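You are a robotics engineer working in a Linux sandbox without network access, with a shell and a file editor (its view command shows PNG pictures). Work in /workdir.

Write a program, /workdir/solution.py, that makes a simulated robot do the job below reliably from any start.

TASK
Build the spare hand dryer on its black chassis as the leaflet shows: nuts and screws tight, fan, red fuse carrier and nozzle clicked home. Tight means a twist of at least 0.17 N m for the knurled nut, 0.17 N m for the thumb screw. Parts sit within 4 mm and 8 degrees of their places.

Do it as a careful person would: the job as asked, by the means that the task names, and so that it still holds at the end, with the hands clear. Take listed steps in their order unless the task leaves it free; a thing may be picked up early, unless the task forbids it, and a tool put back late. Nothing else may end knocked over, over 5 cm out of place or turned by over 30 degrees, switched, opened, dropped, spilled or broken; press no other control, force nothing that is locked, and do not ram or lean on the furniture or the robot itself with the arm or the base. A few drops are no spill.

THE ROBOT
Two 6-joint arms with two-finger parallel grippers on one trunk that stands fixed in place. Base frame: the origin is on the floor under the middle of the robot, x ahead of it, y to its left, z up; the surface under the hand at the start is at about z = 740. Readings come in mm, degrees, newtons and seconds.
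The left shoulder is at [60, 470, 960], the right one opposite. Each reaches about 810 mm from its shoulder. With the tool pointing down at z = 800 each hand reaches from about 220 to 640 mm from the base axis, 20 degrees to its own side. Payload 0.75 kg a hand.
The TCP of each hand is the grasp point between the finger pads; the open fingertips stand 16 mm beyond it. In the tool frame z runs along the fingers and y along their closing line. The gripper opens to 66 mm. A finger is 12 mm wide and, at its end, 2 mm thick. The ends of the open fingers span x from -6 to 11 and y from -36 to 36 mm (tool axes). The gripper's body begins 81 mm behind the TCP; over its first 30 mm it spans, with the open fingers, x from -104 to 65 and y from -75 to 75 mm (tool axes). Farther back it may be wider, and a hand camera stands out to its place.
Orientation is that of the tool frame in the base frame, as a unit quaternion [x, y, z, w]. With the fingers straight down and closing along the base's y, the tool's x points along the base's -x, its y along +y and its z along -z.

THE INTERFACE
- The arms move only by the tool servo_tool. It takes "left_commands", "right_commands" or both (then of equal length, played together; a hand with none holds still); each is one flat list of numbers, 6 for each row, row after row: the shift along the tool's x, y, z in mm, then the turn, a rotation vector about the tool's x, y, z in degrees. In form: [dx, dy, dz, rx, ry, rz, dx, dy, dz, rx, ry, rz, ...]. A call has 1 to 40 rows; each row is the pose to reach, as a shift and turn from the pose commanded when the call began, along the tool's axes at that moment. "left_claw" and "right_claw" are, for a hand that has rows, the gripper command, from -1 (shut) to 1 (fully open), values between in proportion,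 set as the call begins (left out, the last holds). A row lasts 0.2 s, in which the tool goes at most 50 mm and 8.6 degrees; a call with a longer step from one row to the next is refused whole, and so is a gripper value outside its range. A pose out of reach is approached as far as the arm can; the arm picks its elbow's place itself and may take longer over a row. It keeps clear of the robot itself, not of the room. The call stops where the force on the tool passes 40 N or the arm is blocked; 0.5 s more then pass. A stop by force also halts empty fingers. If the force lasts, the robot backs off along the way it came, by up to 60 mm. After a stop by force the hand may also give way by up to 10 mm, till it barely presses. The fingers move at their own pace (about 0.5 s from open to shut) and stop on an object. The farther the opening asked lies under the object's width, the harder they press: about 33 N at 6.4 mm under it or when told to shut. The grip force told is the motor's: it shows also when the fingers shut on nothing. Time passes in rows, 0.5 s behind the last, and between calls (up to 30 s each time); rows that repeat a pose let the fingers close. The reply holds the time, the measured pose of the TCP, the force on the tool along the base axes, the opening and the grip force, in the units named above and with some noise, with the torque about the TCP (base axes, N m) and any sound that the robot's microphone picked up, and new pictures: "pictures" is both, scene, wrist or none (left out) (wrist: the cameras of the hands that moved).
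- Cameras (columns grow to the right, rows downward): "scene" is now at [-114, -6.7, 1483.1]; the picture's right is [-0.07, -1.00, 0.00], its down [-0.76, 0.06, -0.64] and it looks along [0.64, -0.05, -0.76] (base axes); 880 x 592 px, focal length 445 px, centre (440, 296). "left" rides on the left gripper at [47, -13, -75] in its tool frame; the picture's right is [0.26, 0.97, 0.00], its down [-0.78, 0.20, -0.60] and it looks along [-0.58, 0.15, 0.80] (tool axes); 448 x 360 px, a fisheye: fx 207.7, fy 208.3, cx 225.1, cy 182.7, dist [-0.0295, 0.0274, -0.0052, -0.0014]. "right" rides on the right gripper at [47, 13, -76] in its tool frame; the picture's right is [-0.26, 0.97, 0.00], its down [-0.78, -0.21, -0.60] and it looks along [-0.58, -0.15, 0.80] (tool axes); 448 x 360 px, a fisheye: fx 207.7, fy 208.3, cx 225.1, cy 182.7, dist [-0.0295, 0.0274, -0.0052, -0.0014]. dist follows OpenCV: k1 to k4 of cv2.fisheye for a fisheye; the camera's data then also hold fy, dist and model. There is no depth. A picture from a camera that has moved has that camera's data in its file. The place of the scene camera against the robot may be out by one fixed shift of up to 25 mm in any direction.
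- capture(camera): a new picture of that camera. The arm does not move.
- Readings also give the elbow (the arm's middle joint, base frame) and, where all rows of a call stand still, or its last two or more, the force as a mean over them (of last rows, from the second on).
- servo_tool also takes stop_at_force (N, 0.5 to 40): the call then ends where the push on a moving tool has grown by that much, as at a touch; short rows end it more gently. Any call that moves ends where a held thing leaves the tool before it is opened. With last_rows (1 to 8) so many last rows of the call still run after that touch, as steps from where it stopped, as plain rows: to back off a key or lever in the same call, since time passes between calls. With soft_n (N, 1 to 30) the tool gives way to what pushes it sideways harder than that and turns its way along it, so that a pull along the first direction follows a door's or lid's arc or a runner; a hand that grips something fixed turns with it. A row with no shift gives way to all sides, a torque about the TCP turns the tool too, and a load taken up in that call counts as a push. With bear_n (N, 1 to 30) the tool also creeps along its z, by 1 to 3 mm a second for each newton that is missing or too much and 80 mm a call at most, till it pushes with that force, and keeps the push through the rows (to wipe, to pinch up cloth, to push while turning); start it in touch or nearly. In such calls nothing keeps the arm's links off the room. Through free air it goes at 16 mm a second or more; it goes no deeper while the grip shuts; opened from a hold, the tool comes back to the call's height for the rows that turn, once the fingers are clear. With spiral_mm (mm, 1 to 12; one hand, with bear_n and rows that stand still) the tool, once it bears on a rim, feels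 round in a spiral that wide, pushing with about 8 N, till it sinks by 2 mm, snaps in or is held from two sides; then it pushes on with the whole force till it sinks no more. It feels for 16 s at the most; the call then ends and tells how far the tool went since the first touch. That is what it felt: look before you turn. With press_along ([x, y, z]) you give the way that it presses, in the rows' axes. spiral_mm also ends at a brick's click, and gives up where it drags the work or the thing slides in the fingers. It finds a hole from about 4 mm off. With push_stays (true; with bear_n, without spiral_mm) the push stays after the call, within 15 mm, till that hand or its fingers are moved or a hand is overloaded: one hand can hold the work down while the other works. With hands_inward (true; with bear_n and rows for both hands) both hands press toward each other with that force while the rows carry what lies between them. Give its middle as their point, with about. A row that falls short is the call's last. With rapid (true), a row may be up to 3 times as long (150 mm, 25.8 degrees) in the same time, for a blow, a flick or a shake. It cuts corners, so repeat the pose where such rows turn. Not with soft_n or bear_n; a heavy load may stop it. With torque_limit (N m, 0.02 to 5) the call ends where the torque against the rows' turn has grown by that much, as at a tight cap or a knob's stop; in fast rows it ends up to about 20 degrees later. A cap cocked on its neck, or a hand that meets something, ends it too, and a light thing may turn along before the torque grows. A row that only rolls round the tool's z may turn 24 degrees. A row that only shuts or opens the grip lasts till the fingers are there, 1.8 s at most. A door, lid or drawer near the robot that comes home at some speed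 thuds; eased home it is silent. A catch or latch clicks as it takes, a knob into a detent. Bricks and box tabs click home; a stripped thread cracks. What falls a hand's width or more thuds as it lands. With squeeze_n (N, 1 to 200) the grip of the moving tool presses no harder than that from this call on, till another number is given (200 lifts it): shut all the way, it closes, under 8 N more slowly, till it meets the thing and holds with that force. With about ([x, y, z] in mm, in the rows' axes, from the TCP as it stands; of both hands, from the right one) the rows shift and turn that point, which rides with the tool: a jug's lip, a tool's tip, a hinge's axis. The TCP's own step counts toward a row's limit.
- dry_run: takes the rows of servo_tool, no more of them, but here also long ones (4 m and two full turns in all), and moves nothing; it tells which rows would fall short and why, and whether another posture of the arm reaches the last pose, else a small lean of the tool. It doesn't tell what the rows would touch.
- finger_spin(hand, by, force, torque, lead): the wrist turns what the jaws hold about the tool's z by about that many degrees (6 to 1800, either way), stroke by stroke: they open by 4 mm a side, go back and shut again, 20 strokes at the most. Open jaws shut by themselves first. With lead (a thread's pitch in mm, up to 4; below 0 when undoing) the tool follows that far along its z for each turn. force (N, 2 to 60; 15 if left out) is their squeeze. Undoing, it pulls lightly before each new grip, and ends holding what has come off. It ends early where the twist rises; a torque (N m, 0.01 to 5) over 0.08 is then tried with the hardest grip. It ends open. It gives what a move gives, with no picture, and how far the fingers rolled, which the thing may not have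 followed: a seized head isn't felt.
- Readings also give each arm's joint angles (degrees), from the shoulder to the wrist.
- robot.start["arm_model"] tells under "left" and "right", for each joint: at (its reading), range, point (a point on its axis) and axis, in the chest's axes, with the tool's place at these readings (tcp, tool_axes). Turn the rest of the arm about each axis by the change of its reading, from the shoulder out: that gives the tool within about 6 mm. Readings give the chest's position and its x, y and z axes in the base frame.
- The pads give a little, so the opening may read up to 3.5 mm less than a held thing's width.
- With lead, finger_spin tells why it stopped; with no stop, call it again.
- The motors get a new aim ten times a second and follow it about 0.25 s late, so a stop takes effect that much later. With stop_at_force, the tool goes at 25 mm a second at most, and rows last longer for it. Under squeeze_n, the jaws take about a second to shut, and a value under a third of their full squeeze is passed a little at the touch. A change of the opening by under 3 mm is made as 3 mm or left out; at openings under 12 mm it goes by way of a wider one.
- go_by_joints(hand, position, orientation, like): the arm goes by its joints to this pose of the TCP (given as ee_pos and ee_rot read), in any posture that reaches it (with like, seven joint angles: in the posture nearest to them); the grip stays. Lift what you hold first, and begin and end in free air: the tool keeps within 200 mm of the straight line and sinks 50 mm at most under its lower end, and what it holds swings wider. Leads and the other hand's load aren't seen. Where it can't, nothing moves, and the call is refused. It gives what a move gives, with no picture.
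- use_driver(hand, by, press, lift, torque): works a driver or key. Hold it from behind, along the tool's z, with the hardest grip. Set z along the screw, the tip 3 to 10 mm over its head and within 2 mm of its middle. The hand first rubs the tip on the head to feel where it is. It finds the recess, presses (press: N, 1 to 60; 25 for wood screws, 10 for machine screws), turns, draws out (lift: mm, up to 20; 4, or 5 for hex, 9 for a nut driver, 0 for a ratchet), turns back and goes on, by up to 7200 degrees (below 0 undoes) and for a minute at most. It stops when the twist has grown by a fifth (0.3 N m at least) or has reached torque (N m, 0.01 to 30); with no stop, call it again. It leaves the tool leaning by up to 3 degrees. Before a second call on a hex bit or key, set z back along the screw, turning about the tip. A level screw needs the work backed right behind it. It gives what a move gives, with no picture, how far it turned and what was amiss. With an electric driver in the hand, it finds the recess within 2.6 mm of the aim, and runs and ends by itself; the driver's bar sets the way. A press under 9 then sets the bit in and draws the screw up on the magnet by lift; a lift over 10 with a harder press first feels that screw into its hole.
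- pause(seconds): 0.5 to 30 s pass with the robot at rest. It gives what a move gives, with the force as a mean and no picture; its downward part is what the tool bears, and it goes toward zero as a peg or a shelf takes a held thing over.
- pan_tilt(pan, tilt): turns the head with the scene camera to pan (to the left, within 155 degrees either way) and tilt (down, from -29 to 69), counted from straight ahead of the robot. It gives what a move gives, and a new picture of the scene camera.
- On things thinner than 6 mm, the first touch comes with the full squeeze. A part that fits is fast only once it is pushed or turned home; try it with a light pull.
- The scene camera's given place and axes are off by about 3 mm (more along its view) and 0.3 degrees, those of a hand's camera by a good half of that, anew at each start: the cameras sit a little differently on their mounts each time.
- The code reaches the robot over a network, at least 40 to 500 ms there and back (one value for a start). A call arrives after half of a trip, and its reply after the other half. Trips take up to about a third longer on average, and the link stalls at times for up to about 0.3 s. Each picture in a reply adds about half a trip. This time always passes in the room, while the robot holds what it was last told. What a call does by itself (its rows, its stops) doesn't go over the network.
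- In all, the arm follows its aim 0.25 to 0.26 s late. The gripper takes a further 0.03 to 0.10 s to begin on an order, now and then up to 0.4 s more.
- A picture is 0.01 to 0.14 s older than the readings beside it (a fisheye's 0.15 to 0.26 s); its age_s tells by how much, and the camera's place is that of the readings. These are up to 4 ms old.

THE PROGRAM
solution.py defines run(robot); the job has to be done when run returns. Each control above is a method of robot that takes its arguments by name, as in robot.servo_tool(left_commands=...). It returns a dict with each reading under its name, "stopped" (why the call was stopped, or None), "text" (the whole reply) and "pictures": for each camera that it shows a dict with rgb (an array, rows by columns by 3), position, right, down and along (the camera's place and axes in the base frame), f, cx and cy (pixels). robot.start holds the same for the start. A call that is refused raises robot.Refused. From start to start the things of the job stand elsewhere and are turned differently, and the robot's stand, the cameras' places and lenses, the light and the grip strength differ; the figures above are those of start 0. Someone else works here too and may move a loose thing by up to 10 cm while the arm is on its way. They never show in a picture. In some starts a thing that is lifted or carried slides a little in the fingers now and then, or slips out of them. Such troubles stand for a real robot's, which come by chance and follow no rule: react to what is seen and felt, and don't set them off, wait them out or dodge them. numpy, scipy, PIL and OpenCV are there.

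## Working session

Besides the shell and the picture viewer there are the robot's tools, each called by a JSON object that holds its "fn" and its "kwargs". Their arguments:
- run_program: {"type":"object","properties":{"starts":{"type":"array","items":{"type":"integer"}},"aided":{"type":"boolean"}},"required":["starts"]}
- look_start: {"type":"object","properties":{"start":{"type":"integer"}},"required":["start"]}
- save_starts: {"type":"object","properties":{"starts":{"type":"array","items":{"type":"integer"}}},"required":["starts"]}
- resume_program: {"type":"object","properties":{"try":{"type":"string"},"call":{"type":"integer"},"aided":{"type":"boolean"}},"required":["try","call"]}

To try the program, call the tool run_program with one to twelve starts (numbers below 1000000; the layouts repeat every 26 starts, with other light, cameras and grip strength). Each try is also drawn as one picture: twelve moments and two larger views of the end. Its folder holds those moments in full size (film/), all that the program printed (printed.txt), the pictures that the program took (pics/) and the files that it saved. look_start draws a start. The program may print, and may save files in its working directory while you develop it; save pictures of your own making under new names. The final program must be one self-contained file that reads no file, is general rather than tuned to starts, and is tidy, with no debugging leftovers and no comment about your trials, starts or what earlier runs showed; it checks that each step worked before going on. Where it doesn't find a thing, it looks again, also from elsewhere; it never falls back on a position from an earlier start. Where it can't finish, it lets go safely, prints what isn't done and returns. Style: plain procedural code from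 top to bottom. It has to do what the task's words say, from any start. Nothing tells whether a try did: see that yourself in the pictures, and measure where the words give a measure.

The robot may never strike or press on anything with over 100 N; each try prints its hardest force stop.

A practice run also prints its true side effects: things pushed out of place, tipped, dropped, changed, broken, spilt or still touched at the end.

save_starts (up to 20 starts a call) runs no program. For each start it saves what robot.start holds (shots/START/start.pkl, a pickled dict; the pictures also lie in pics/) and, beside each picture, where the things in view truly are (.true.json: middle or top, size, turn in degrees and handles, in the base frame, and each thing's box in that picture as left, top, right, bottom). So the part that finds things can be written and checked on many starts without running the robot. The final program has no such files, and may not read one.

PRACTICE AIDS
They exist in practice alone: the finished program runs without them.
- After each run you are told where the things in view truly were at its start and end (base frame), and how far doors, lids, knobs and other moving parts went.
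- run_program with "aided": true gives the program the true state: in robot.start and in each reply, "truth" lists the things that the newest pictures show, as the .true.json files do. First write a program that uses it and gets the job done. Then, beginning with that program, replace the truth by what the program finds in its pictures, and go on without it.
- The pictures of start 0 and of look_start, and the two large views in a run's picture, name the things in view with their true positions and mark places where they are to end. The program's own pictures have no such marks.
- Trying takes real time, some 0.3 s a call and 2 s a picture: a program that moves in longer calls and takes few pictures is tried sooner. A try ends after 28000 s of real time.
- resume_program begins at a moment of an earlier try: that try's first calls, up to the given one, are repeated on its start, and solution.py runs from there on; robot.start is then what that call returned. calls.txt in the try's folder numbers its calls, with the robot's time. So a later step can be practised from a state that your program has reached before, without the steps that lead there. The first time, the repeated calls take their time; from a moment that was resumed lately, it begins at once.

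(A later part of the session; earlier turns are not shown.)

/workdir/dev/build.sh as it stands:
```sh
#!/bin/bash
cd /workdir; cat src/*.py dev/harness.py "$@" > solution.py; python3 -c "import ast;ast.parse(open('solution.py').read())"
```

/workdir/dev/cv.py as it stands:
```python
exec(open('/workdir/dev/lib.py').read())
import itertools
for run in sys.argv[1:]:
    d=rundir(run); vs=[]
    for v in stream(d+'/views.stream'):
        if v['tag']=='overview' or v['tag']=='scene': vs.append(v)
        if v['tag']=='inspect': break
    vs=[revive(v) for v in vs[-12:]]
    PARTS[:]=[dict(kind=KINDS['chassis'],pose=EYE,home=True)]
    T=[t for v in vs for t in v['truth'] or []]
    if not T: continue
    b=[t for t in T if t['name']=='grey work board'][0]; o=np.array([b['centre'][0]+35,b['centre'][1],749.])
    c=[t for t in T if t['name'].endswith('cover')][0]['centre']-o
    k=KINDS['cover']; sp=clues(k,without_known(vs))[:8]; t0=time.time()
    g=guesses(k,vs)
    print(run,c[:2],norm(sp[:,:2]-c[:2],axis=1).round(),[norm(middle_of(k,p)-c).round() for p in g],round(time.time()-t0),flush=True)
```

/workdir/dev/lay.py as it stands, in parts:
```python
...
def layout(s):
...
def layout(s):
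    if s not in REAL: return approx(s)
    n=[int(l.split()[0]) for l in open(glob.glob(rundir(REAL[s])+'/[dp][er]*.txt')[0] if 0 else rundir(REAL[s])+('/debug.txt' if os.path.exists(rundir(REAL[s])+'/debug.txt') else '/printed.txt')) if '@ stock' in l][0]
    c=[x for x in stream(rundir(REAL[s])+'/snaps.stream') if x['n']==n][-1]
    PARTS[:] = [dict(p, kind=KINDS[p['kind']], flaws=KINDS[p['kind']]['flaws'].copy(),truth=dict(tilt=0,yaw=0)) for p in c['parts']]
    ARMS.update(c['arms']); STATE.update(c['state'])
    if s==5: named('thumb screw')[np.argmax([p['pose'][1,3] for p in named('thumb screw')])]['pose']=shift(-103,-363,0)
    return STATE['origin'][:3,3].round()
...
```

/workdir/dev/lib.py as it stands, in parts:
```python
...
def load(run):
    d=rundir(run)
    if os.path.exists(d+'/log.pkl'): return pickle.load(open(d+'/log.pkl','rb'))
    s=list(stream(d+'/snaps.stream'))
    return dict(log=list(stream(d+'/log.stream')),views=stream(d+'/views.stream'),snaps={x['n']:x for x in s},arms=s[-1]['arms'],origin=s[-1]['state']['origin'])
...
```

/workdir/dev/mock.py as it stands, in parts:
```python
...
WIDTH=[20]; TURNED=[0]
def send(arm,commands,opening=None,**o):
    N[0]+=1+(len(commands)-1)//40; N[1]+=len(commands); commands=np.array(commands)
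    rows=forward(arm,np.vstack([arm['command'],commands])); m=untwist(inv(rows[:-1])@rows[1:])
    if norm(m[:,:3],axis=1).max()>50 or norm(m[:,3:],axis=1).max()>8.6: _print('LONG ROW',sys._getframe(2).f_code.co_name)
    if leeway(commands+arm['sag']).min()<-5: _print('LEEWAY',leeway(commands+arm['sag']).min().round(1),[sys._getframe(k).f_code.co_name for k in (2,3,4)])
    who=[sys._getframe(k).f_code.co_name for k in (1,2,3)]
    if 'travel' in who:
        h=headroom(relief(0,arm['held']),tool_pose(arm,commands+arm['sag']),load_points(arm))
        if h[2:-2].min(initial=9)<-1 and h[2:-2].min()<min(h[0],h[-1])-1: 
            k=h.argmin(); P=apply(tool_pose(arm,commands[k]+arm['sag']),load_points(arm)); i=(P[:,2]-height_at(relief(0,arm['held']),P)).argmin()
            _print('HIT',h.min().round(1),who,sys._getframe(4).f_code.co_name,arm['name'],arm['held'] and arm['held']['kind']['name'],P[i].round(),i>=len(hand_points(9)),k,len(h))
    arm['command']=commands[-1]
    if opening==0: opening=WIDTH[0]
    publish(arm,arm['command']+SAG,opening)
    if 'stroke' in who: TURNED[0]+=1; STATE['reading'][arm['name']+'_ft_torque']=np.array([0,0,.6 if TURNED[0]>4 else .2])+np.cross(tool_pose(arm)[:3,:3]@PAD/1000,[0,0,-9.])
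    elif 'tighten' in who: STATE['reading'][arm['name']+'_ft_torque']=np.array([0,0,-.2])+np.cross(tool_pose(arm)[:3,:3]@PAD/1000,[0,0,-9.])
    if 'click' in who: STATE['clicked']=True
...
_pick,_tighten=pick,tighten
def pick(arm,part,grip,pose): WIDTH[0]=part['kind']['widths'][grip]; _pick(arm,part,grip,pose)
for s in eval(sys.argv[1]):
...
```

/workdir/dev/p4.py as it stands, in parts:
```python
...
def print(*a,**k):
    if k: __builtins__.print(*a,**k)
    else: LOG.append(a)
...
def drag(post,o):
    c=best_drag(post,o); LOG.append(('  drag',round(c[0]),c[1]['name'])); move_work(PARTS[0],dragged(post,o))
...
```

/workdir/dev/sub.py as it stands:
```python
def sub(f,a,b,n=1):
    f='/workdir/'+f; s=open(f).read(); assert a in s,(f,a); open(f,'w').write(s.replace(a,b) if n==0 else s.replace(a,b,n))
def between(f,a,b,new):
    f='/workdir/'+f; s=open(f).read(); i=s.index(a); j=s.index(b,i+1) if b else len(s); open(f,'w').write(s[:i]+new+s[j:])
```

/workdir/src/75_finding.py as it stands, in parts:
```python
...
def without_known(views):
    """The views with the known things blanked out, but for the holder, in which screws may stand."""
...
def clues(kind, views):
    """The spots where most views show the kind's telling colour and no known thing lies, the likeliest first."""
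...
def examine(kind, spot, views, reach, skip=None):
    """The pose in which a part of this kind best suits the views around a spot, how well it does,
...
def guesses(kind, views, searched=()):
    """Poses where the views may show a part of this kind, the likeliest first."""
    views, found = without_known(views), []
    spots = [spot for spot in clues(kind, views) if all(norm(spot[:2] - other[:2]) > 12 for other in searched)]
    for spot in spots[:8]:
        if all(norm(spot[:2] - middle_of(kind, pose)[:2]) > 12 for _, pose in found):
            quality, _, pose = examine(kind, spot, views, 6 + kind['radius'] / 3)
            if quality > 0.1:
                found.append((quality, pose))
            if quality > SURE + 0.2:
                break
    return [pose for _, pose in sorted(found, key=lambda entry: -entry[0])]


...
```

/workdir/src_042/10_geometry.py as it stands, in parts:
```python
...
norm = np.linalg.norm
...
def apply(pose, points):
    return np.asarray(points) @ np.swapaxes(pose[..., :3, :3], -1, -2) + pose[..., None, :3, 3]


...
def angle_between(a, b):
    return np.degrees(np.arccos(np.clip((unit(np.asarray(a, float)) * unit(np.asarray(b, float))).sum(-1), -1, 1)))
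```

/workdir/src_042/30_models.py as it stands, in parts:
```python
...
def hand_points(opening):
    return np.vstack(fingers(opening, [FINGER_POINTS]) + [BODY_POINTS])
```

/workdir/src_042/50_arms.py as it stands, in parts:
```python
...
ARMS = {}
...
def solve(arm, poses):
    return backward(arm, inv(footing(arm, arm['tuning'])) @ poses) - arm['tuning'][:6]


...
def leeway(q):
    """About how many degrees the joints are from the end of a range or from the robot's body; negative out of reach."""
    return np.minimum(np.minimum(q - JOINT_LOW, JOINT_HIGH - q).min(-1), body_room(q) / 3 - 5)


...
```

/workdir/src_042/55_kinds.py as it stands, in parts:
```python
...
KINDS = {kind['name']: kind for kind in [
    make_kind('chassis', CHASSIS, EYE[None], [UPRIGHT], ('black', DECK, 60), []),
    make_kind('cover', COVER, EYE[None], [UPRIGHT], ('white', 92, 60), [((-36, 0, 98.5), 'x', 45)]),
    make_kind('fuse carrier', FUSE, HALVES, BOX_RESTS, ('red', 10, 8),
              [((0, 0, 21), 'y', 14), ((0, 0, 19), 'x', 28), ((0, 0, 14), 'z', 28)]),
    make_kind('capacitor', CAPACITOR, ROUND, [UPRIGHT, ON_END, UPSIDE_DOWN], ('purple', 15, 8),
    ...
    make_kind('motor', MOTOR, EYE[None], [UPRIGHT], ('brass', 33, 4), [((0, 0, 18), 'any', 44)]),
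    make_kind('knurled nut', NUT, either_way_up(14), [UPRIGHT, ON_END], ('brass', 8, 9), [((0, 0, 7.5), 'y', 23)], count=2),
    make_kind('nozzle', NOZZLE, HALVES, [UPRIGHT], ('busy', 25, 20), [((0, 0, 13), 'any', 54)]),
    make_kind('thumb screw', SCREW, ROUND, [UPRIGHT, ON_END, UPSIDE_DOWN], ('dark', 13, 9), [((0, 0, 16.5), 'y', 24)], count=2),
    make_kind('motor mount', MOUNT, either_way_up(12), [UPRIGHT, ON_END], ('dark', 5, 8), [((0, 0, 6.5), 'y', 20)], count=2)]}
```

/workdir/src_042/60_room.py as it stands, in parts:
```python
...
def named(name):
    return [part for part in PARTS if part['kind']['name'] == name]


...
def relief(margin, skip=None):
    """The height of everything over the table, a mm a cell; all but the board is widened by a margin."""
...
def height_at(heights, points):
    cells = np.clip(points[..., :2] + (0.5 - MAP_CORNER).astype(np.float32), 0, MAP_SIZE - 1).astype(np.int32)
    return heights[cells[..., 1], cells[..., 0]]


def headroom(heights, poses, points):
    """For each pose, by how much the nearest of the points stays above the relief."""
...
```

```bash
cd /workdir; python3 - <<'E'
exec(open('/workdir/dev/lay.py').read())
layout(25)
part=named('motor mount')[0]; k=part['kind']; print(part['pose'])
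tools=((part['pose']@k['alike'])[:,None]@k['grips']).reshape(-1,4,4)
tilt=angle_between(tools[:,:3,2],(0,0,-1)); g=(tilt<68)&(abs(tools[:,2,1])<np.sin(np.radians(36))); tools=tools[g]; print(len(tools))
h=headroom(relief(3,part),tools,hand_points(34)); print(np.sort(h)[-10:])
for a in ARMS.values(): l=leeway(solve(a,tools)); print(np.sort(l)[-5:], l[h>-2].max(initial=-99))
i=h.argmax(); print(tools[i]); P=apply(tools[i],hand_points(34)); d=P[:,2]-height_at(relief(3,part),P); print(P[d.argmin()])
print(json.load(open('shots/25/pics/000_scene.true.json'))['things'][:0]); print([t for t in json.load(open('shots/25/pics/000_scene.true.json'))['things'] if 'mount' in t['name'] or 'board' in t['name']])
E
```

```text
[[   0.    1.    0. -215.]
 [  -0.    0.   -1.  131.]
 [  -1.    0.    0.    1.]
 [   0.    0.    0.    1.]]
1048
[2.04 2.04 2.44 2.44 2.44 2.44 2.44 2.44 2.44 2.44]
[11.4 11.4 11.4 11.4 11.4] -8.48601089217801
[5.2  5.2  5.2  5.39 5.39] -10.379764079145989
[[  -0.      0.97    0.26 -218.11]
 [   1.      0.     -0.    120.5 ]
 [  -0.      0.26   -0.97   12.59]
 [   0.      0.      0.      1.  ]]
[-231.61  129.4    -6.56]
[]
[{'name': 'sensor board', 'centre': [318.0, 342.0, 776.0], 'size': [60.0, 14.0, 55.0], 'yaw': -118.0, 'tilt': 0, 'foot_top_z': [749.0, 804.0], 'box': [295, 359, 323, 388]}, {'name': 'motor mount', 'centre': [255.0, 155.0, 750.0], 'size': [20.0, 20.0, 12.0], 'yaw': -90.0, 'tilt': 90, 'foot_top_z': [736.0, 764.0], 'box': [384, 409, 395, 418]}, {'name': 'motor mount', 'centre': [550.0, 163.0, 755.0], 'size': [20.0, 20.0, 12.0], 'yaw': 36.0, 'tilt': 0, 'foot_top_z': [749.0, 761.0], 'box': [403, 301, 411, 309]}, {'name': 'grey work board', 'centre': [435.0, 30.0, 751.0], 'size': [780.0, 340.0, 23.0], 'yaw': -90.0, 'tilt': 0, 'foot_top_z': [740.0, 763.0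], 'box': [269, 285, 644, 433]}]
```

View /workdir/shots/25/pics/000_scene.png

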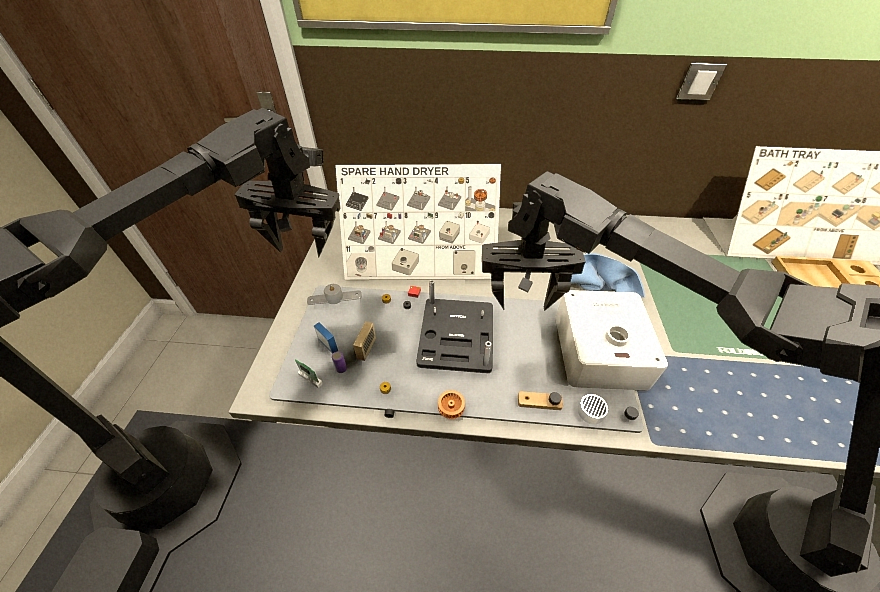

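```bash
cd /workdir; python3 - <<'E'
exec(open('/workdir/dev/sub.py').read())
sub('src/55_kinds.py',"('brass', 8, 9), [((0, 0, 7.5), 'y', 23)], count=2),","('brass', 8, 9),\n              [((0, 0, 7.5), 'y', 23), ((0, 0, 7), 'z', 14)], count=2),")
sub('src/55_kinds.py',"('dark', 5, 8), [((0, 0, 6.5), 'y', 20)], count=2)]}","('dark', 5, 8),\n              [((0, 0, 6.5), 'y', 20), ((0, 0, 6), 'z', 12)], count=2)]}")
sub('dev/cv.py',"    k=KINDS['cover']; sp=","    k=KINDS['cover']\n    print(run,[norm(clues(dict(k,clue=('white',h,r)),without_known(vs))[:3,:2]-c[:2],axis=1).round() for h,r in [(92,150),(92,220),(60,150),(45,150)]],flush=True); continue\n    sp=")
E
(python3 dev/p4.py "[25]" | cut -c1-900) & python3 dev/cv.py $(ls runs | grep '^04[12]'); wait
```

```text
041_start104 [array([ 73., 343.]), array([110., 212.]), array([ 81., 212., 327.]), array([101., 212., 552.])]
041_start106 [array([ 22., 475.]), array([183., 475.]), array([ 39., 475.]), array([ 69., 181., 475.])]
041_start107 [array([ 28., 371., 621.]), array([193., 742.]), array([ 42., 724., 420.]), array([ 65., 742., 450.])]
041_start109 [array([703., 439.,   8.]), array([720.]), array([703., 448.,  19.]), array([702.,  34., 467.])]
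041_start111 [array([387.,  40., 704.]), array([428.]), array([445., 715.,  44.]), array([140., 181., 720.])]
041_start113 [array([ 89., 375., 456.]), array([349.,  94.]), array([ 90., 364., 528.]), array([ 91., 212., 373.])]
041_start116 [array([ 55., 302., 481.]), array([258., 107.]), array([107., 238., 473.]), array([108., 208., 468.])]
041_start118 [array([386.]), array([370.]), array([304.,  33., 385.]), array([ 83., 276., 473.])]
041_start119 [array([243.,  35., 420.]), array([222.]), array([ 37., 432.]), array([ 59., 181., 444.])]
041_start121 [array([ 11., 342., 396.]), array([332.]), array([  9., 366., 441.]), array([ 18., 446., 387.])]
041_start122 [array([301.,  13.]), array([289.]), array([ 30., 187., 493.]), array([ 60., 181., 501.])]
041_start124 [array([419.,   4.]), array([400.,  98.]), array([ 76., 452., 632.]), array([ 94., 492., 635.])]
042_start133 [array([409.,  40., 475.]), array([379., 519.]), array([ 46., 434., 490.]), array([ 69., 181., 719.])]
042_start134 [array([ 91., 270., 450.]), array([117., 200.]), array([ 96., 200., 462.]), array([103., 200., 467.])]
042_start142 [array([  6., 335., 496.]), array([107., 208., 510.]), array([ 39., 372., 489.]), array([ 54., 486., 415.])]
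042_start144 [array([386.,  23.]), array([375.]), array([ 82., 316., 611.]), array([ 84., 265., 498.])]
042_start149 [array([ 29., 339., 221.]), array([226., 408.]), array([ 30., 327., 405.]), array([ 38., 405., 332.])]
042_start150 [array([433.,  17.]), array([433.]), array([ 66., 478.]), array([ 94., 523., 613.])]
042_start154 [array([395.,  16., 459.]), array([401.]), array([ 33., 417., 457.]), array([ 66., 181., 428.])]
042_start158 [array([  9., 401., 437.]), array([54.]), array([ 30., 472., 476.]), array([ 56., 477., 478.])]
042_start164 [array([443.,  11.]), array([440.]), array([465.,  65., 520.]), array([479., 118., 544.])]
042_start166 [array([334.,   8., 498.]), array([301., 522.]), array([ 86., 488.]), array([119., 485.])]
042_start188 [array([374., 529.,  30.]), array([390.]), array([ 17., 561., 368.]), array([ 49., 624., 395.])]
042_start193 [array([724.,  19.]), array([739.]), array([732.,  12.]), array([739.,  30.])]
25 [470.  30.] moun:9 moun:274>126 moto:21 nut:23(l60/30) nut:47(r105/30) fan :25 air :33 heat:1 fuse:('  room', ((86.0, 69.0, 83), array([22.,  0.,  0.])), [])>('  drag', 6, 'left')>140 capa:0 sens:0 cove:27 scre:68(l110/35) scre:0(r180/0) nozz:18 74s
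```

```bash
cd /workdir; python3 - <<'E'
exec(open('/workdir/dev/sub.py').read())
sub('src/75_finding.py',"examine(kind, spot, views, 6 + kind['radius'] / 3)","examine(kind, spot, views, max(6 + kind['radius'] / 3, kind['radius'] - 70))")
s=open('/workdir/dev/cv.py').read().split('\n'); open('/workdir/dev/cv.py','w').write('\n'.join(l for l in s if 'continue' not in l or 'not T' in l))
sub('dev/mock.py',"""    if 'stroke' in who: TURNED[0]+=1;""","""    who.append(sys._getframe(4).f_code.co_name)
    if 'stroke' in who: TURNED[0]+=1;""")
sub('dev/mock.py',"""np.array([0,0,-.2])+np.cross""","""np.array([0,0,.2])+np.cross""")
sub('dev/mock.py',"def pick(arm,part,grip,pose): W","_drag=drag\ndef drag(*a): WIDTH[0]=12; _drag(*a)\ndef pick(arm,part,grip,pose): W")
E
(python3 dev/mock.py "[3,25]" 2>&1| cut -c1-300) & python3 dev/cv.py $(ls runs | grep '^04[12]') | cut -d']' -f3- | tr '\n' ' '; wait
```

```text
 [np.float64(1.0)] 1  [np.float64(1.0)] 9  [np.float64(2.0)] 1  [np.float64(1.0)] 1  [np.float64(0.0)] 2  [np.float64(2.0)] 1  [np.float64(1.0)] 1  [np.float64(2.0)] 2  [np.float64(1.0)] 1  [np.float64(1.0)] 1  [np.float64(1.0)] 2  [np.float64(1.0)] 1  [np.float64(1.0)] 1  [np.float64(2.0)] 1  [np.float64(1.0)] 1  [np.float64(1.0)] 2  [np.float64(1.0)] 1  [np.float64(1.0)] 7  [np.float64(1.0)] 2  [np.float64(2.0)] 1  [np.float64(1.0)] 7  [np.float64(1.0)] 1  [np.float64(1.0)] 6  [np.float64(1.0)] 3   room ((86.0, 69.0, 83), array([-25.46, -25.46,   0.  ])) []
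HIT -22.4 ['glide', 'travel', 'carry_over'] set_down left fuse carrier [200. 100. 318.] False 14 48
3 calls, rows [947, 6366] 158s
Traceback (most recent call last):
  File "/workdir/dev/mock.py", line 52, in <module>
    a.update(held=None,exact=True,sag=SAG,command=parking_joints(a)-SAG); publish(a,parking_joints(a),66)
                                                                          ~~~~~~~^^^^^^^^^^^^^^^^^^^^^^^^
  File "/workdir/dev/mock.py", line 10, in publish
    a=np.zeros(7); a[[0,1,3,4,5,6]]=q*arm['signs']+JOINT_ZERO
                                      ~~~^^^^^^^^^
KeyError: 'signs'
```

```bash
cd /workdir; echo 'LIMIT[0]=2.8*3600; ATTEMPTS=5' > dev/y7.py; dev/build.sh dev/y7.py; python3 -c "import solution"; df -h /workdir | tail -1
```

```text
/dev/vda        252G  6.9G   75G   9% /
```

{"fn": "run_program", "kwargs": {"starts": [209,221,224,229,230,231,233,211,228,219,158,213], "aided": true}}

```text
start 209: the program ran to its end; ended at 3431 s after 1362 calls; force stops 1, the hardest at 45 N; side effects: none; picture: runs/046_start209/film.png
truly, at the start (base frame, mm): motor middle [550.0, 162.0, 774.0], turned -87.0 degrees; dryer cover middle [489.0, -404.0, 802.0], turned 101.0 degrees; heater cassette middle [298.0, -14.0, 777.0], turned 28.0 degrees; sensor board middle [448.0, 95.0, 776.0], turned -84.0 degrees; air filter middle [371.0, 176.0, 777.0], turned -85.0 degrees; capacitor middle [286.0, 99.0, 775.0], turned 154.0 degrees; motor mount middle [460.0, -260.0, 755.0], turned 132.0 degrees; motor mount middle [473.0, -4.0, 755.0], turned -159.0 degrees; fan wheel middle [365.0, 122.0, 758.0], turned -180.0 degrees; fuse carrier middle [547.0, 265.0, 756.0], turned 124.0 degrees; nozzle middle [312.0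, -450.0, 762.0], turned -149.0 degrees; knurled nut middle [466.0, 277.0, 753.0], turned -42.0 degrees; thumb screw middle [300.0, -241.0, 761.0], turned 1.0 degrees; knurled nut middle [295.0, -96.0, 756.0], turned 97.0 degrees; thumb screw middle [313.0, -369.0, 761.0], turned -3.0 degrees; grey work board middle [435.0, -120.0, 751.0], turned -90.0 degrees
truly, at the end (base frame, mm): motor middle [507.0, -134.0, 802.0], turned -96.0 degrees; dryer cover middle [459.0, -131.0, 806.0], turned -96.0 degrees; heater cassette middle [428.0, -128.0, 781.0], turned -96.0 degrees; sensor board middle [385.0, -122.0, 781.0], turned -96.0 degrees; air filter middle [425.0, -193.0, 781.0], turned -96.0 degrees; capacitor middle [452.0, -67.0, 779.0], turned 113.0 degrees; motor mount middle [513.0, -77.0, 771.0], turned 125.0 degrees; fan wheel middle [507.0, -134.0, 823.0], turned 55.0 degrees; fuse carrier middle [399.0, -63.0, 769.0], turned 84.0 degrees; nozzle middle [424.0, -127.0, 857.0], turned 84.0 degrees; knurled nut middle [500.0, -193.0, 788.0], turned 156.0 degrees; thumb screw middle [368.0, -190.0, 845.0], turned -91.0 degrees; knurled nut middle [512.0, -77.0, 788.0], turned -69.0 degrees; thumb screw middle [553.0, -70.0, 845.0], turned 51.0 degrees
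real 7817

start 221: the program ran to its end; ended at 3509 s after 1389 calls; force stops 0; side effects: none; picture: runs/046_start221/film.png
truly, at the start (base frame, mm): motor middle [615.0, 314.0, 774.0], turned -3.0 degrees; dryer cover middle [534.0, -358.0, 802.0], turned 164.0 degrees; heater cassette middle [487.0, 250.0, 777.0], turned -33.0 degrees; sensor board middle [335.0, 188.0, 776.0], turned 17.0 degrees; air filter middle [648.0, 207.0, 777.0], turned -156.0 degrees; capacitor middle [316.0, 90.0, 775.0], turned -130.0 degrees; motor mount middle [486.0, -190.0, 755.0], turned -64.0 degrees; motor mount middle [398.0, 125.0, 755.0], turned 89.0 degrees; fan wheel middle [627.0, 81.0, 758.0], turned -35.0 degrees; fuse carrier middle [539.0, 50.0, 756.0], turned -85.0 degrees; nozzle middle [365.0, -411.0, 762.0], turned 72.0 degrees; knurled nut middle [350.0, 234.0, 756.0], turned 12.0 degrees; thumb screw middle [345.0, -13.0, 760.0], turned 65.0 degrees; knurled nut middle [331.0, 296.0, 756.0], turned -78.0 degrees; thumb screw middle [388.0, -344.0, 760.0], turned -6.0 degrees; grey work board middle [485.0, -70.0, 751.0], turned -90.0 degrees
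truly, at the end (base frame, mm): motor middle [561.0, -82.0, 802.0], turned -96.0 degrees; dryer cover middle [515.0, -77.0, 806.0], turned -96.0 degrees; heater cassette middle [483.0, -73.0, 781.0], turned -96.0 degrees; sensor board middle [440.0, -69.0, 781.0], turned 83.0 degrees; air filter middle [481.0, -140.0, 781.0], turned 84.0 degrees; capacitor middle [508.0, -14.0, 779.0], turned 168.0 degrees; motor mount middle [568.0, -24.0, 771.0], turned 36.0 degrees; fan wheel middle [561.0, -82.0, 823.0], turned -149.0 degrees; fuse carrier middle [454.0, -10.0, 769.0], turned 84.0 degrees; nozzle middle [479.0, -73.0, 858.0], turned -96.0 degrees; knurled nut middle [555.0, -139.0, 788.0], turned -167.0 degrees; thumb screw middle [423.0, -136.0, 846.0], turned 57.0 degrees; knurled nut middle [567.0, -24.0, 788.0], turned 20.0 degrees; thumb screw middle [608.0, -17.0, 849.0], turned -38.0 degrees
real 7379

start 224: the program ran to its end; ended at 3285 s after 1295 calls; force stops 0; side effects: none; picture: runs/046_start224/film.png
truly, at the start (base frame, mm): motor middle [492.0, 127.0, 774.0], turned -40.0 degrees; dryer cover middle [456.0, -442.0, 802.0], turned 7.0 degrees; heater cassette middle [465.0, 312.0, 750.0], turned -3.0 degrees; sensor board middle [485.0, 28.0, 776.0], turned -6.0 degrees; air filter middle [270.0, 23.0, 777.0], turned -4.0 degrees; capacitor middle [588.0, 232.0, 775.0], turned 15.0 degrees; motor mount middle [295.0, 242.0, 755.0], turned -40.0 degrees; motor mount middle [566.0, 38.0, 755.0], turned -17.0 degrees; fan wheel middle [287.0, -132.0, 758.0], turned -29.0 degrees; fuse carrier middle [379.0, 84.0, 756.0], turned 29.0 degrees; nozzle middle [310.0, -425.0, 762.0], turned -90.0 degrees; knurled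 nut middle [312.0, -59.0, 756.0], turned -95.0 degrees; thumb screw middle [327.0, -209.0, 760.0], turned -77.0 degrees; knurled nut middle [385.0, 223.0, 756.0], turned 132.0 degrees; thumb screw middle [310.0, -333.0, 764.0], turned 90.0 degrees; grey work board middle [435.0, -120.0, 751.0], turned -90.0 degrees
truly, at the end (base frame, mm): motor middle [510.0, -124.0, 802.0], turned -89.0 degrees; dryer cover middle [464.0, -127.0, 806.0], turned -89.0 degrees; heater cassette middle [432.0, -127.0, 781.0], turned -89.0 degrees; sensor board middle [389.0, -128.0, 781.0], turned 91.0 degrees; air filter middle [438.0, -192.0, 781.0], turned -88.0 degrees; capacitor middle [450.0, -65.0, 779.0], turned -93.0 degrees; motor mount middle [512.0, -183.0, 771.0], turned -46.0 degrees; fan wheel middle [510.0, -124.0, 823.0], turned -180.0 degrees; fuse carrier middle [396.0, -68.0, 769.0], turned -89.0 degrees; nozzle middle [428.0, -127.0, 857.0], turned -89.0 degrees; knurled nut middle [510.0, -67.0, 788.0], turned -176.0 degrees; thumb screw middle [380.0, -197.0, 845.0], turned -156.0 degrees; knurled nut middle [512.0, -183.0, 788.0], turned 86.0 degrees; thumb screw middle [549.0, -56.0, 845.0], turned -133.0 degrees
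real 6936

start 229: the program ran to its end; ended at 4377 s after 1592 calls; force stops 0; side effects: none; picture: runs/046_start229/film.png
truly, at the start (base frame, mm): motor middle [610.0, 282.0, 774.0], turned 96.0 degrees; dryer cover middle [537.0, -345.0, 802.0], turned 171.0 degrees; heater cassette middle [534.0, 129.0, 777.0], turned -94.0 degrees; sensor board middle [323.0, -121.0, 776.0], turned -161.0 degrees; air filter middle [316.0, 158.0, 777.0], turned 72.0 degrees; capacitor middle [374.0, 313.0, 775.0], turned -161.0 degrees; motor mount middle [531.0, 205.0, 755.0], turned -106.0 degrees; motor mount middle [327.0, 330.0, 750.0], turned -44.0 degrees; fan wheel middle [440.0, 177.0, 758.0], turned -20.0 degrees; fuse carrier middle [435.0, 301.0, 756.0], turned -179.0 degrees; nozzle middle [380.0, -416.0, 762.0], turned -72.0 degrees; knurled nut middle [320.0, 33.0, 756.0], turned -48.0 degrees; thumb screw middle [506.0, -196.0, 760.0], turned -170.0 degrees; knurled nut middle [553.0, 336.0, 751.0], turned 175.0 degrees; thumb screw middle [393.0, -331.0, 760.0], turned 15.0 degrees; grey work board middle [485.0, -70.0, 751.0], turned -90.0 degrees
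truly, at the end (base frame, mm): motor middle [548.0, -96.0, 802.0], turned -93.0 degrees; dryer cover middle [502.0, -96.0, 806.0], turned -93.0 degrees; heater cassette middle [470.0, -94.0, 781.0], turned 88.0 degrees; air filter middle [472.0, -160.0, 781.0], turned 88.0 degrees; capacitor middle [491.0, -33.0, 779.0], turned -127.0 degrees; motor mount middle [550.0, -39.0, 771.0], turned -85.0 degrees; motor mount middle [545.0, -156.0, 771.0], turned -111.0 degrees; fan wheel middle [548.0, -96.0, 823.0], turned -122.0 degrees; fuse carrier middle [436.0, -32.0, 769.0], turned 87.0 degrees; nozzle middle [466.0, -94.0, 857.0], turned 88.0 degrees; knurled nut middle [550.0, -39.0, 788.0], turned -11.0 degrees; thumb screw middle [413.0, -160.0, 845.0], turned 125.0 degrees; knurled nut middle [545.0, -155.0, 788.0], turned -145.0 degrees; thumb screw middle [591.0, -30.0, 845.0], turned -39.0 degrees
real 10052

start 230: the program ran to its end; ended at 4355 s after 1647 calls; force stops 0; side effects: dryer sensor on the floor; picture: runs/046_start230/film.png
truly, at the start (base frame, mm): motor middle [545.0, 235.0, 774.0], turned 65.0 degrees; dryer cover middle [480.0, -365.0, 802.0], turned -90.0 degrees; heater cassette middle [372.0, 248.0, 777.0], turned 53.0 degrees; sensor board middle [266.0, 212.0, 776.0], turned 76.0 degrees; air filter middle [342.0, 154.0, 777.0], turned 170.0 degrees; capacitor middle [305.0, -52.0, 775.0], turned 144.0 degrees; motor mount middle [597.0, 90.0, 755.0], turned -93.0 degrees; motor mount middle [363.0, 33.0, 755.0], turned -2.0 degrees; fan wheel middle [550.0, 32.0, 758.0], turned 90.0 degrees; fuse carrier middle [463.0, 88.0, 756.0], turned -136.0 degrees; nozzle middle [307.0, -437.0, 762.0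], turned 145.0 degrees; knurled nut middle [270.0, 49.0, 756.0], turned 149.0 degrees; thumb screw middle [293.0, -241.0, 761.0], turned -173.0 degrees; knurled nut middle [386.0, 168.0, 756.0], turned -133.0 degrees; thumb screw middle [310.0, -333.0, 764.0], turned 90.0 degrees; grey work board middle [435.0, -120.0, 751.0], turned -90.0 degrees
truly, at the end (base frame, mm): motor middle [513.0, -124.0, 802.0], turned -88.0 degrees; dryer cover middle [480.0, -365.0, 802.0], turned -90.0 degrees; heater cassette middle [434.0, -126.0, 781.0], turned 91.0 degrees; air filter middle [440.0, -191.0, 781.0], turned 92.0 degrees; capacitor middle [451.0, -64.0, 779.0], turned 93.0 degrees; fan wheel middle [513.0, -124.0, 823.0], turned 103.0 degrees; fuse carrier middle [398.0, -67.0, 769.0], turned 91.0 degrees; nozzle middle [307.0, -437.0, 762.0], turned 145.0 degrees; knurled nut middle [512.0, -66.0, 788.0], turned 76.0 degrees; thumb screw middle [293.0, -241.0, 761.0], turned -173.0 degrees; knurled nut middle [514.0, -182.0, 788.0], turned -176.0 degrees; thumb screw middle [310.0, -333.0, 764.0], turned 90.0 degrees; dryer chassis middle [467.0, -125.0, 795.0], turned -89.0 degrees; grey work board middle [435.0, -120.0, 751.0], turned -90.0 degrees; hand dryer leaflet middle [771.0, -120.0, 873.0], turned -95.0 degrees; towel middle [697.0, -493.0, 764.0], its own corners [[800.0, -452.0, 743.0], [763.0, -559.0, 743.0], [621.0, -591.0, 769.0], [710.0, -393.0, 745.0]], 24% lying open
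real 6792

start 231: the program ran to its end; ended at 3708 s after 1483 calls; force stops 1, the hardest at 40 N; side effects: none; picture: runs/046_start231/film.png
truly, at the start (base frame, mm): motor middle [647.0, 228.0, 774.0], turned 124.0 degrees; dryer cover middle [537.0, -392.0, 802.0], turned 103.0 degrees; heater cassette middle [542.0, 311.0, 777.0], turned -92.0 degrees; sensor board middle [362.0, -13.0, 776.0], turned -137.0 degrees; air filter middle [478.0, 69.0, 777.0], turned -70.0 degrees; capacitor middle [561.0, 213.0, 775.0], turned 112.0 degrees; motor mount middle [373.0, 277.0, 755.0], turned -107.0 degrees; motor mount middle [403.0, 136.0, 755.0], turned -15.0 degrees; fan wheel middle [465.0, 238.0, 758.0], turned -91.0 degrees; fuse carrier middle [320.0, -77.0, 756.0], turned -88.0 degrees; nozzle middle [360.0, -375.0, 762.0], turned -90.0 degrees; knurled nut middle [330.0, 297.0, 756.0], turned -63.0 degrees; thumb screw middle [369.0, -431.0, 760.0], turned -91.0 degrees; knurled nut middle [454.0, 327.0, 753.0], turned -8.0 degrees; thumb screw middle [395.0, -296.0, 761.0], turned -89.0 degrees; grey work board middle [485.0, -70.0, 751.0], turned -90.0 degrees
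truly, at the end (base frame, mm): dryer cover middle [519.0, -71.0, 806.0], turned -86.0 degrees; nozzle middle [483.0, -73.0, 857.0], turned -85.0 degrees; thumb screw middle [439.0, -145.0, 845.0], turned 113.0 degrees; thumb screw middle [601.0, 4.0, 845.0], turned -73.0 degrees
real 8582

start 233: the program ran to its end; ended at 3594 s after 1409 calls; force stops 0; side effects: none; picture: runs/046_start233/film.png
truly, at the start (base frame, mm): motor middle [562.0, 358.0, 774.0], turned 105.0 degrees; dryer cover middle [461.0, -306.0, 802.0], turned -87.0 degrees; heater cassette middle [412.0, 238.0, 777.0], turned -9.0 degrees; sensor board middle [318.0, 342.0, 776.0], turned -118.0 degrees; air filter middle [412.0, 330.0, 777.0], turned -39.0 degrees; capacitor middle [351.0, 282.0, 775.0], turned -78.0 degrees; motor mount middle [255.0, 155.0, 750.0], turned -90.0 degrees; motor mount middle [550.0, 163.0, 755.0], turned 36.0 degrees; fan wheel middle [283.0, 29.0, 758.0], turned 77.0 degrees; fuse carrier middle [598.0, 151.0, 756.0], turned -98.0 degrees; nozzle middle [298.0, -259.0, 762.0], turned 152.0 degrees; knurled nut middle [566.0, 220.0, 756.0], turned 103.0 degrees; thumb screw middle [294.0, -334.0, 760.0], turned 169.0 degrees; knurled nut middle [309.0, 173.0, 756.0], turned -88.0 degrees; thumb screw middle [310.0, -183.0, 764.0], turned 90.0 degrees; grey work board middle [435.0, 30.0, 751.0], turned -90.0 degrees
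truly, at the end (base frame, mm): dryer cover middle [462.0, 17.0, 806.0], turned -87.0 degrees; heater cassette middle [431.0, 16.0, 781.0], turned 93.0 degrees; sensor board middle [388.0, 13.0, 781.0], turned -87.0 degrees; nozzle middle [426.0, 15.0, 857.0], turned 94.0 degrees; thumb screw middle [381.0, -57.0, 845.0], turned -142.0 degrees; thumb screw middle [545.0, 91.0, 845.0], turned 169.0 degrees
real 8149

start 211: the program ran to its end; ended at 3727 s after 1497 calls; force stops 0; side effects: none; picture: runs/046_start211/film.png
truly, at the start (base frame, mm): motor middle [617.0, 384.0, 771.0], turned 92.0 degrees; dryer cover middle [480.0, -215.0, 802.0], turned -90.0 degrees; heater cassette middle [454.0, 391.0, 777.0], turned -67.0 degrees; sensor board middle [515.0, 292.0, 776.0], turned 151.0 degrees; air filter middle [423.0, 278.0, 777.0], turned -78.0 degrees; capacitor middle [523.0, 368.0, 775.0], turned 107.0 degrees; motor mount middle [253.0, -65.0, 750.0], turned -91.0 degrees; motor mount middle [531.0, 236.0, 755.0], turned -95.0 degrees; fan wheel middle [475.0, 173.0, 758.0], turned 0.0 degrees; fuse carrier middle [609.0, 80.0, 755.0], turned -47.0 degrees; nozzle middle [334.0, -305.0, 762.0], turned 88.0 degrees; knurled nut middle [250.0, 326.0, 751.0], turned -86.0 degrees; thumb screw middle [279.0, 171.0, 760.0], turned -176.0 degrees; knurled nut middle [313.0, 412.0, 756.0], turned 170.0 degrees; thumb screw middle [312.0, -242.0, 760.0], turned -129.0 degrees; grey work board middle [435.0, 30.0, 751.0], turned -90.0 degrees
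truly, at the end (base frame, mm): dryer cover middle [463.0, 37.0, 806.0], turned -81.0 degrees; heater cassette middle [433.0, 33.0, 781.0], turned -80.0 degrees; nozzle middle [427.0, 32.0, 857.0], turned -84.0 degrees; thumb screw middle [538.0, 118.0, 845.0], turned -29.0 degrees; thumb screw middle [390.0, -45.0, 845.0], turned -159.0 degrees
real 8792

start 228: the program ran to its end; ended at 763 s after 260 calls; force stops 3, the hardest at 40 N; side effects: none; picture: runs/046_start228/film.png
truly, at the start (base frame, mm): motor middle [595.0, 161.0, 774.0], turned -153.0 degrees; dryer cover middle [530.0, -483.0, 802.0], turned 19.0 degrees; heater cassette middle [465.0, -19.0, 777.0], turned 170.0 degrees; sensor board middle [351.0, 209.0, 776.0], turned 63.0 degrees; air filter middle [485.0, 116.0, 777.0], turned -2.0 degrees; capacitor middle [497.0, 32.0, 775.0], turned 88.0 degrees; motor mount middle [361.0, 98.0, 755.0], turned 141.0 degrees; motor mount middle [654.0, -104.0, 755.0], turned 102.0 degrees; fan wheel middle [622.0, 28.0, 758.0], turned -154.0 degrees; fuse carrier middle [311.0, -202.0, 755.0], turned 53.0 degrees; nozzle middle [356.0, -499.0, 762.0], turned -178.0 degrees; knurled nut middle [418.0, 163.0, 756.0], turned 100.0 degrees; thumb screw middle [355.0, -11.0, 760.0], turned 165.0 degrees; knurled nut middle [415.0, 47.0, 756.0], turned -96.0 degrees; thumb screw middle [360.0, -383.0, 764.0], turned 90.0 degrees; grey work board middle [485.0, -170.0, 751.0], turned -90.0 degrees
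truly, at the end (base frame, mm): motor middle [595.0, 162.0, 774.0], turned -153.0 degrees; dryer cover middle [531.0, -482.0, 802.0], turned 19.0 degrees; heater cassette middle [465.0, -18.0, 777.0], turned 170.0 degrees; sensor board middle [351.0, 209.0, 776.0], turned 63.0 degrees; air filter middle [485.0, 117.0, 777.0], turned -2.0 degrees; capacitor middle [497.0, 33.0, 775.0], turned 88.0 degrees; motor mount middle [563.0, -121.0, 772.0], turned 82.0 degrees; motor mount middle [655.0, -103.0, 755.0], turned 102.0 degrees; fan wheel middle [622.0, 29.0, 758.0], turned -154.0 degrees; fuse carrier middle [310.0, -201.0, 754.0], turned 54.0 degrees; nozzle middle [357.0, -499.0, 762.0], turned -178.0 degrees; knurled nut middle [418.0, 164.0, 756.0], turned 100.0 degrees; thumb screw middle [355.0, -10.0, 760.0], turned 165.0 degrees; knurled nut middle [415.0, 48.0, 756.0], turned -96.0 degrees; thumb screw middle [361.0, -382.0, 764.0], turned 90.0 degrees; dryer chassis middle [513.0, -175.0, 795.0], turned -94.0 degrees
real 1608

start 219: the program ran to its end; ended at 3830 s after 1544 calls; force stops 1, the hardest at 40 N; side effects: none; picture: runs/046_start219/film.png
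truly, at the start (base frame, mm): motor middle [645.0, 303.0, 774.0], turned -50.0 degrees; dryer cover middle [526.0, -284.0, 802.0], turned 153.0 degrees; heater cassette middle [548.0, 272.0, 777.0], turned 86.0 degrees; sensor board middle [534.0, 136.0, 776.0], turned 114.0 degrees; air filter middle [403.0, 179.0, 777.0], turned 15.0 degrees; capacitor middle [340.0, 94.0, 775.0], turned -138.0 degrees; motor mount middle [316.0, 190.0, 755.0], turned 175.0 degrees; motor mount middle [596.0, 210.0, 755.0], turned -168.0 degrees; fan wheel middle [600.0, 132.0, 758.0], turned 90.0 degrees; fuse carrier middle [661.0, 186.0, 754.0], turned -27.0 degrees; nozzle middle [349.0, -293.0, 762.0], turned -171.0 degrees; knurled nut middle [527.0, 204.0, 756.0], turned 49.0 degrees; thumb screw middle [319.0, -76.0, 760.0], turned -113.0 degrees; knurled nut middle [493.0, 347.0, 756.0], turned 46.0 degrees; thumb screw middle [360.0, -233.0, 764.0], turned 90.0 degrees; grey work board middle [485.0, -20.0, 751.0], turned -90.0 degrees
truly, at the end (base frame, mm): dryer cover middle [513.0, -19.0, 806.0], turned -86.0 degrees; nozzle middle [477.0, -22.0, 857.0], turned 94.0 degrees; thumb screw middle [595.0, 56.0, 845.0], turned -55.0 degrees; thumb screw middle [433.0, -94.0, 845.0], turned -14.0 degrees
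real 7982

start 158: the program ran to its end; ended at 3734 s after 1341 calls; force stops 0; side effects: none; picture: runs/046_start158/film.png
truly, at the start (base frame, mm): motor middle [628.0, 315.0, 774.0], turned -173.0 degrees; dryer cover middle [530.0, -215.0, 802.0], turned -90.0 degrees; heater cassette middle [510.0, 359.0, 777.0], turned 52.0 degrees; sensor board middle [348.0, 74.0, 776.0], turned 112.0 degrees; air filter middle [316.0, 414.0, 777.0], turned -19.0 degrees; capacitor middle [647.0, 97.0, 775.0], turned -180.0 degrees; motor mount middle [376.0, 399.0, 755.0], turned 15.0 degrees; motor mount middle [608.0, 147.0, 755.0], turned -100.0 degrees; fan wheel middle [511.0, 248.0, 758.0], turned 7.0 degrees; fuse carrier middle [438.0, 244.0, 756.0], turned 84.0 degrees; nozzle middle [364.0, -315.0, 762.0], turned -17.0 degrees; knurled nut middle [595.0, 411.0, 756.0], turned -40.0 degrees; thumb screw middle [326.0, -107.0, 761.0], turned -101.0 degrees; knurled nut middle [306.0, 322.0, 752.0], turned 63.0 degrees; thumb screw middle [394.0, -181.0, 761.0], turned 92.0 degrees; grey work board middle [485.0, 30.0, 751.0], turned -90.0 degrees
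truly, at the end (base frame, mm): dryer cover middle [526.0, 32.0, 806.0], turned -88.0 degrees; heater cassette middle [496.0, 32.0, 781.0], turned 92.0 degrees; nozzle middle [490.0, 31.0, 857.0], turned -87.0 degrees; thumb screw middle [611.0, 104.0, 845.0], turned -66.0 degrees; thumb screw middle [443.0, -39.0, 845.0], turned 80.0 degrees
real 8925

start 213: the program ran to its end; ended at 3907 s after 1574 calls; force stops 0; side effects: none; picture: runs/046_start213/film.png
truly, at the start (base frame, mm): motor middle [623.0, 392.0, 774.0], turned 142.0 degrees; dryer cover middle [530.0, -215.0, 802.0], turned -90.0 degrees; heater cassette middle [605.0, 286.0, 777.0], turned -161.0 degrees; sensor board middle [393.0, 361.0, 776.0], turned -13.0 degrees; air filter middle [468.0, 305.0, 777.0], turned 155.0 degrees; capacitor middle [353.0, 128.0, 775.0], turned -6.0 degrees; motor mount middle [664.0, 161.0, 751.0], turned -26.0 degrees; motor mount middle [357.0, 83.0, 755.0], turned 168.0 degrees; fan wheel middle [444.0, 208.0, 758.0], turned -25.0 degrees; fuse carrier middle [309.0, 90.0, 754.0], turned 92.0 degrees; nozzle middle [375.0, -290.0, 762.0], turned 89.0 degrees; knurled nut middle [363.0, 19.0, 756.0], turned 147.0 degrees; thumb screw middle [336.0, -344.0, 760.0], turned -91.0 degrees; knurled nut middle [364.0, 415.0, 756.0], turned 132.0 degrees; thumb screw middle [360.0, -183.0, 764.0], turned 90.0 degrees; grey work board middle [485.0, 30.0, 751.0], turned -90.0 degrees
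truly, at the end (base frame, mm): dryer cover middle [512.0, 19.0, 806.0], turned -89.0 degrees; heater cassette middle [480.0, 20.0, 781.0], turned 91.0 degrees; nozzle middle [476.0, 18.0, 857.0], turned 91.0 degrees; thumb screw middle [428.0, -51.0, 845.0], turned 92.0 degrees; thumb screw middle [598.0, 90.0, 845.0], turned 89.0 degrees
real 8928
```

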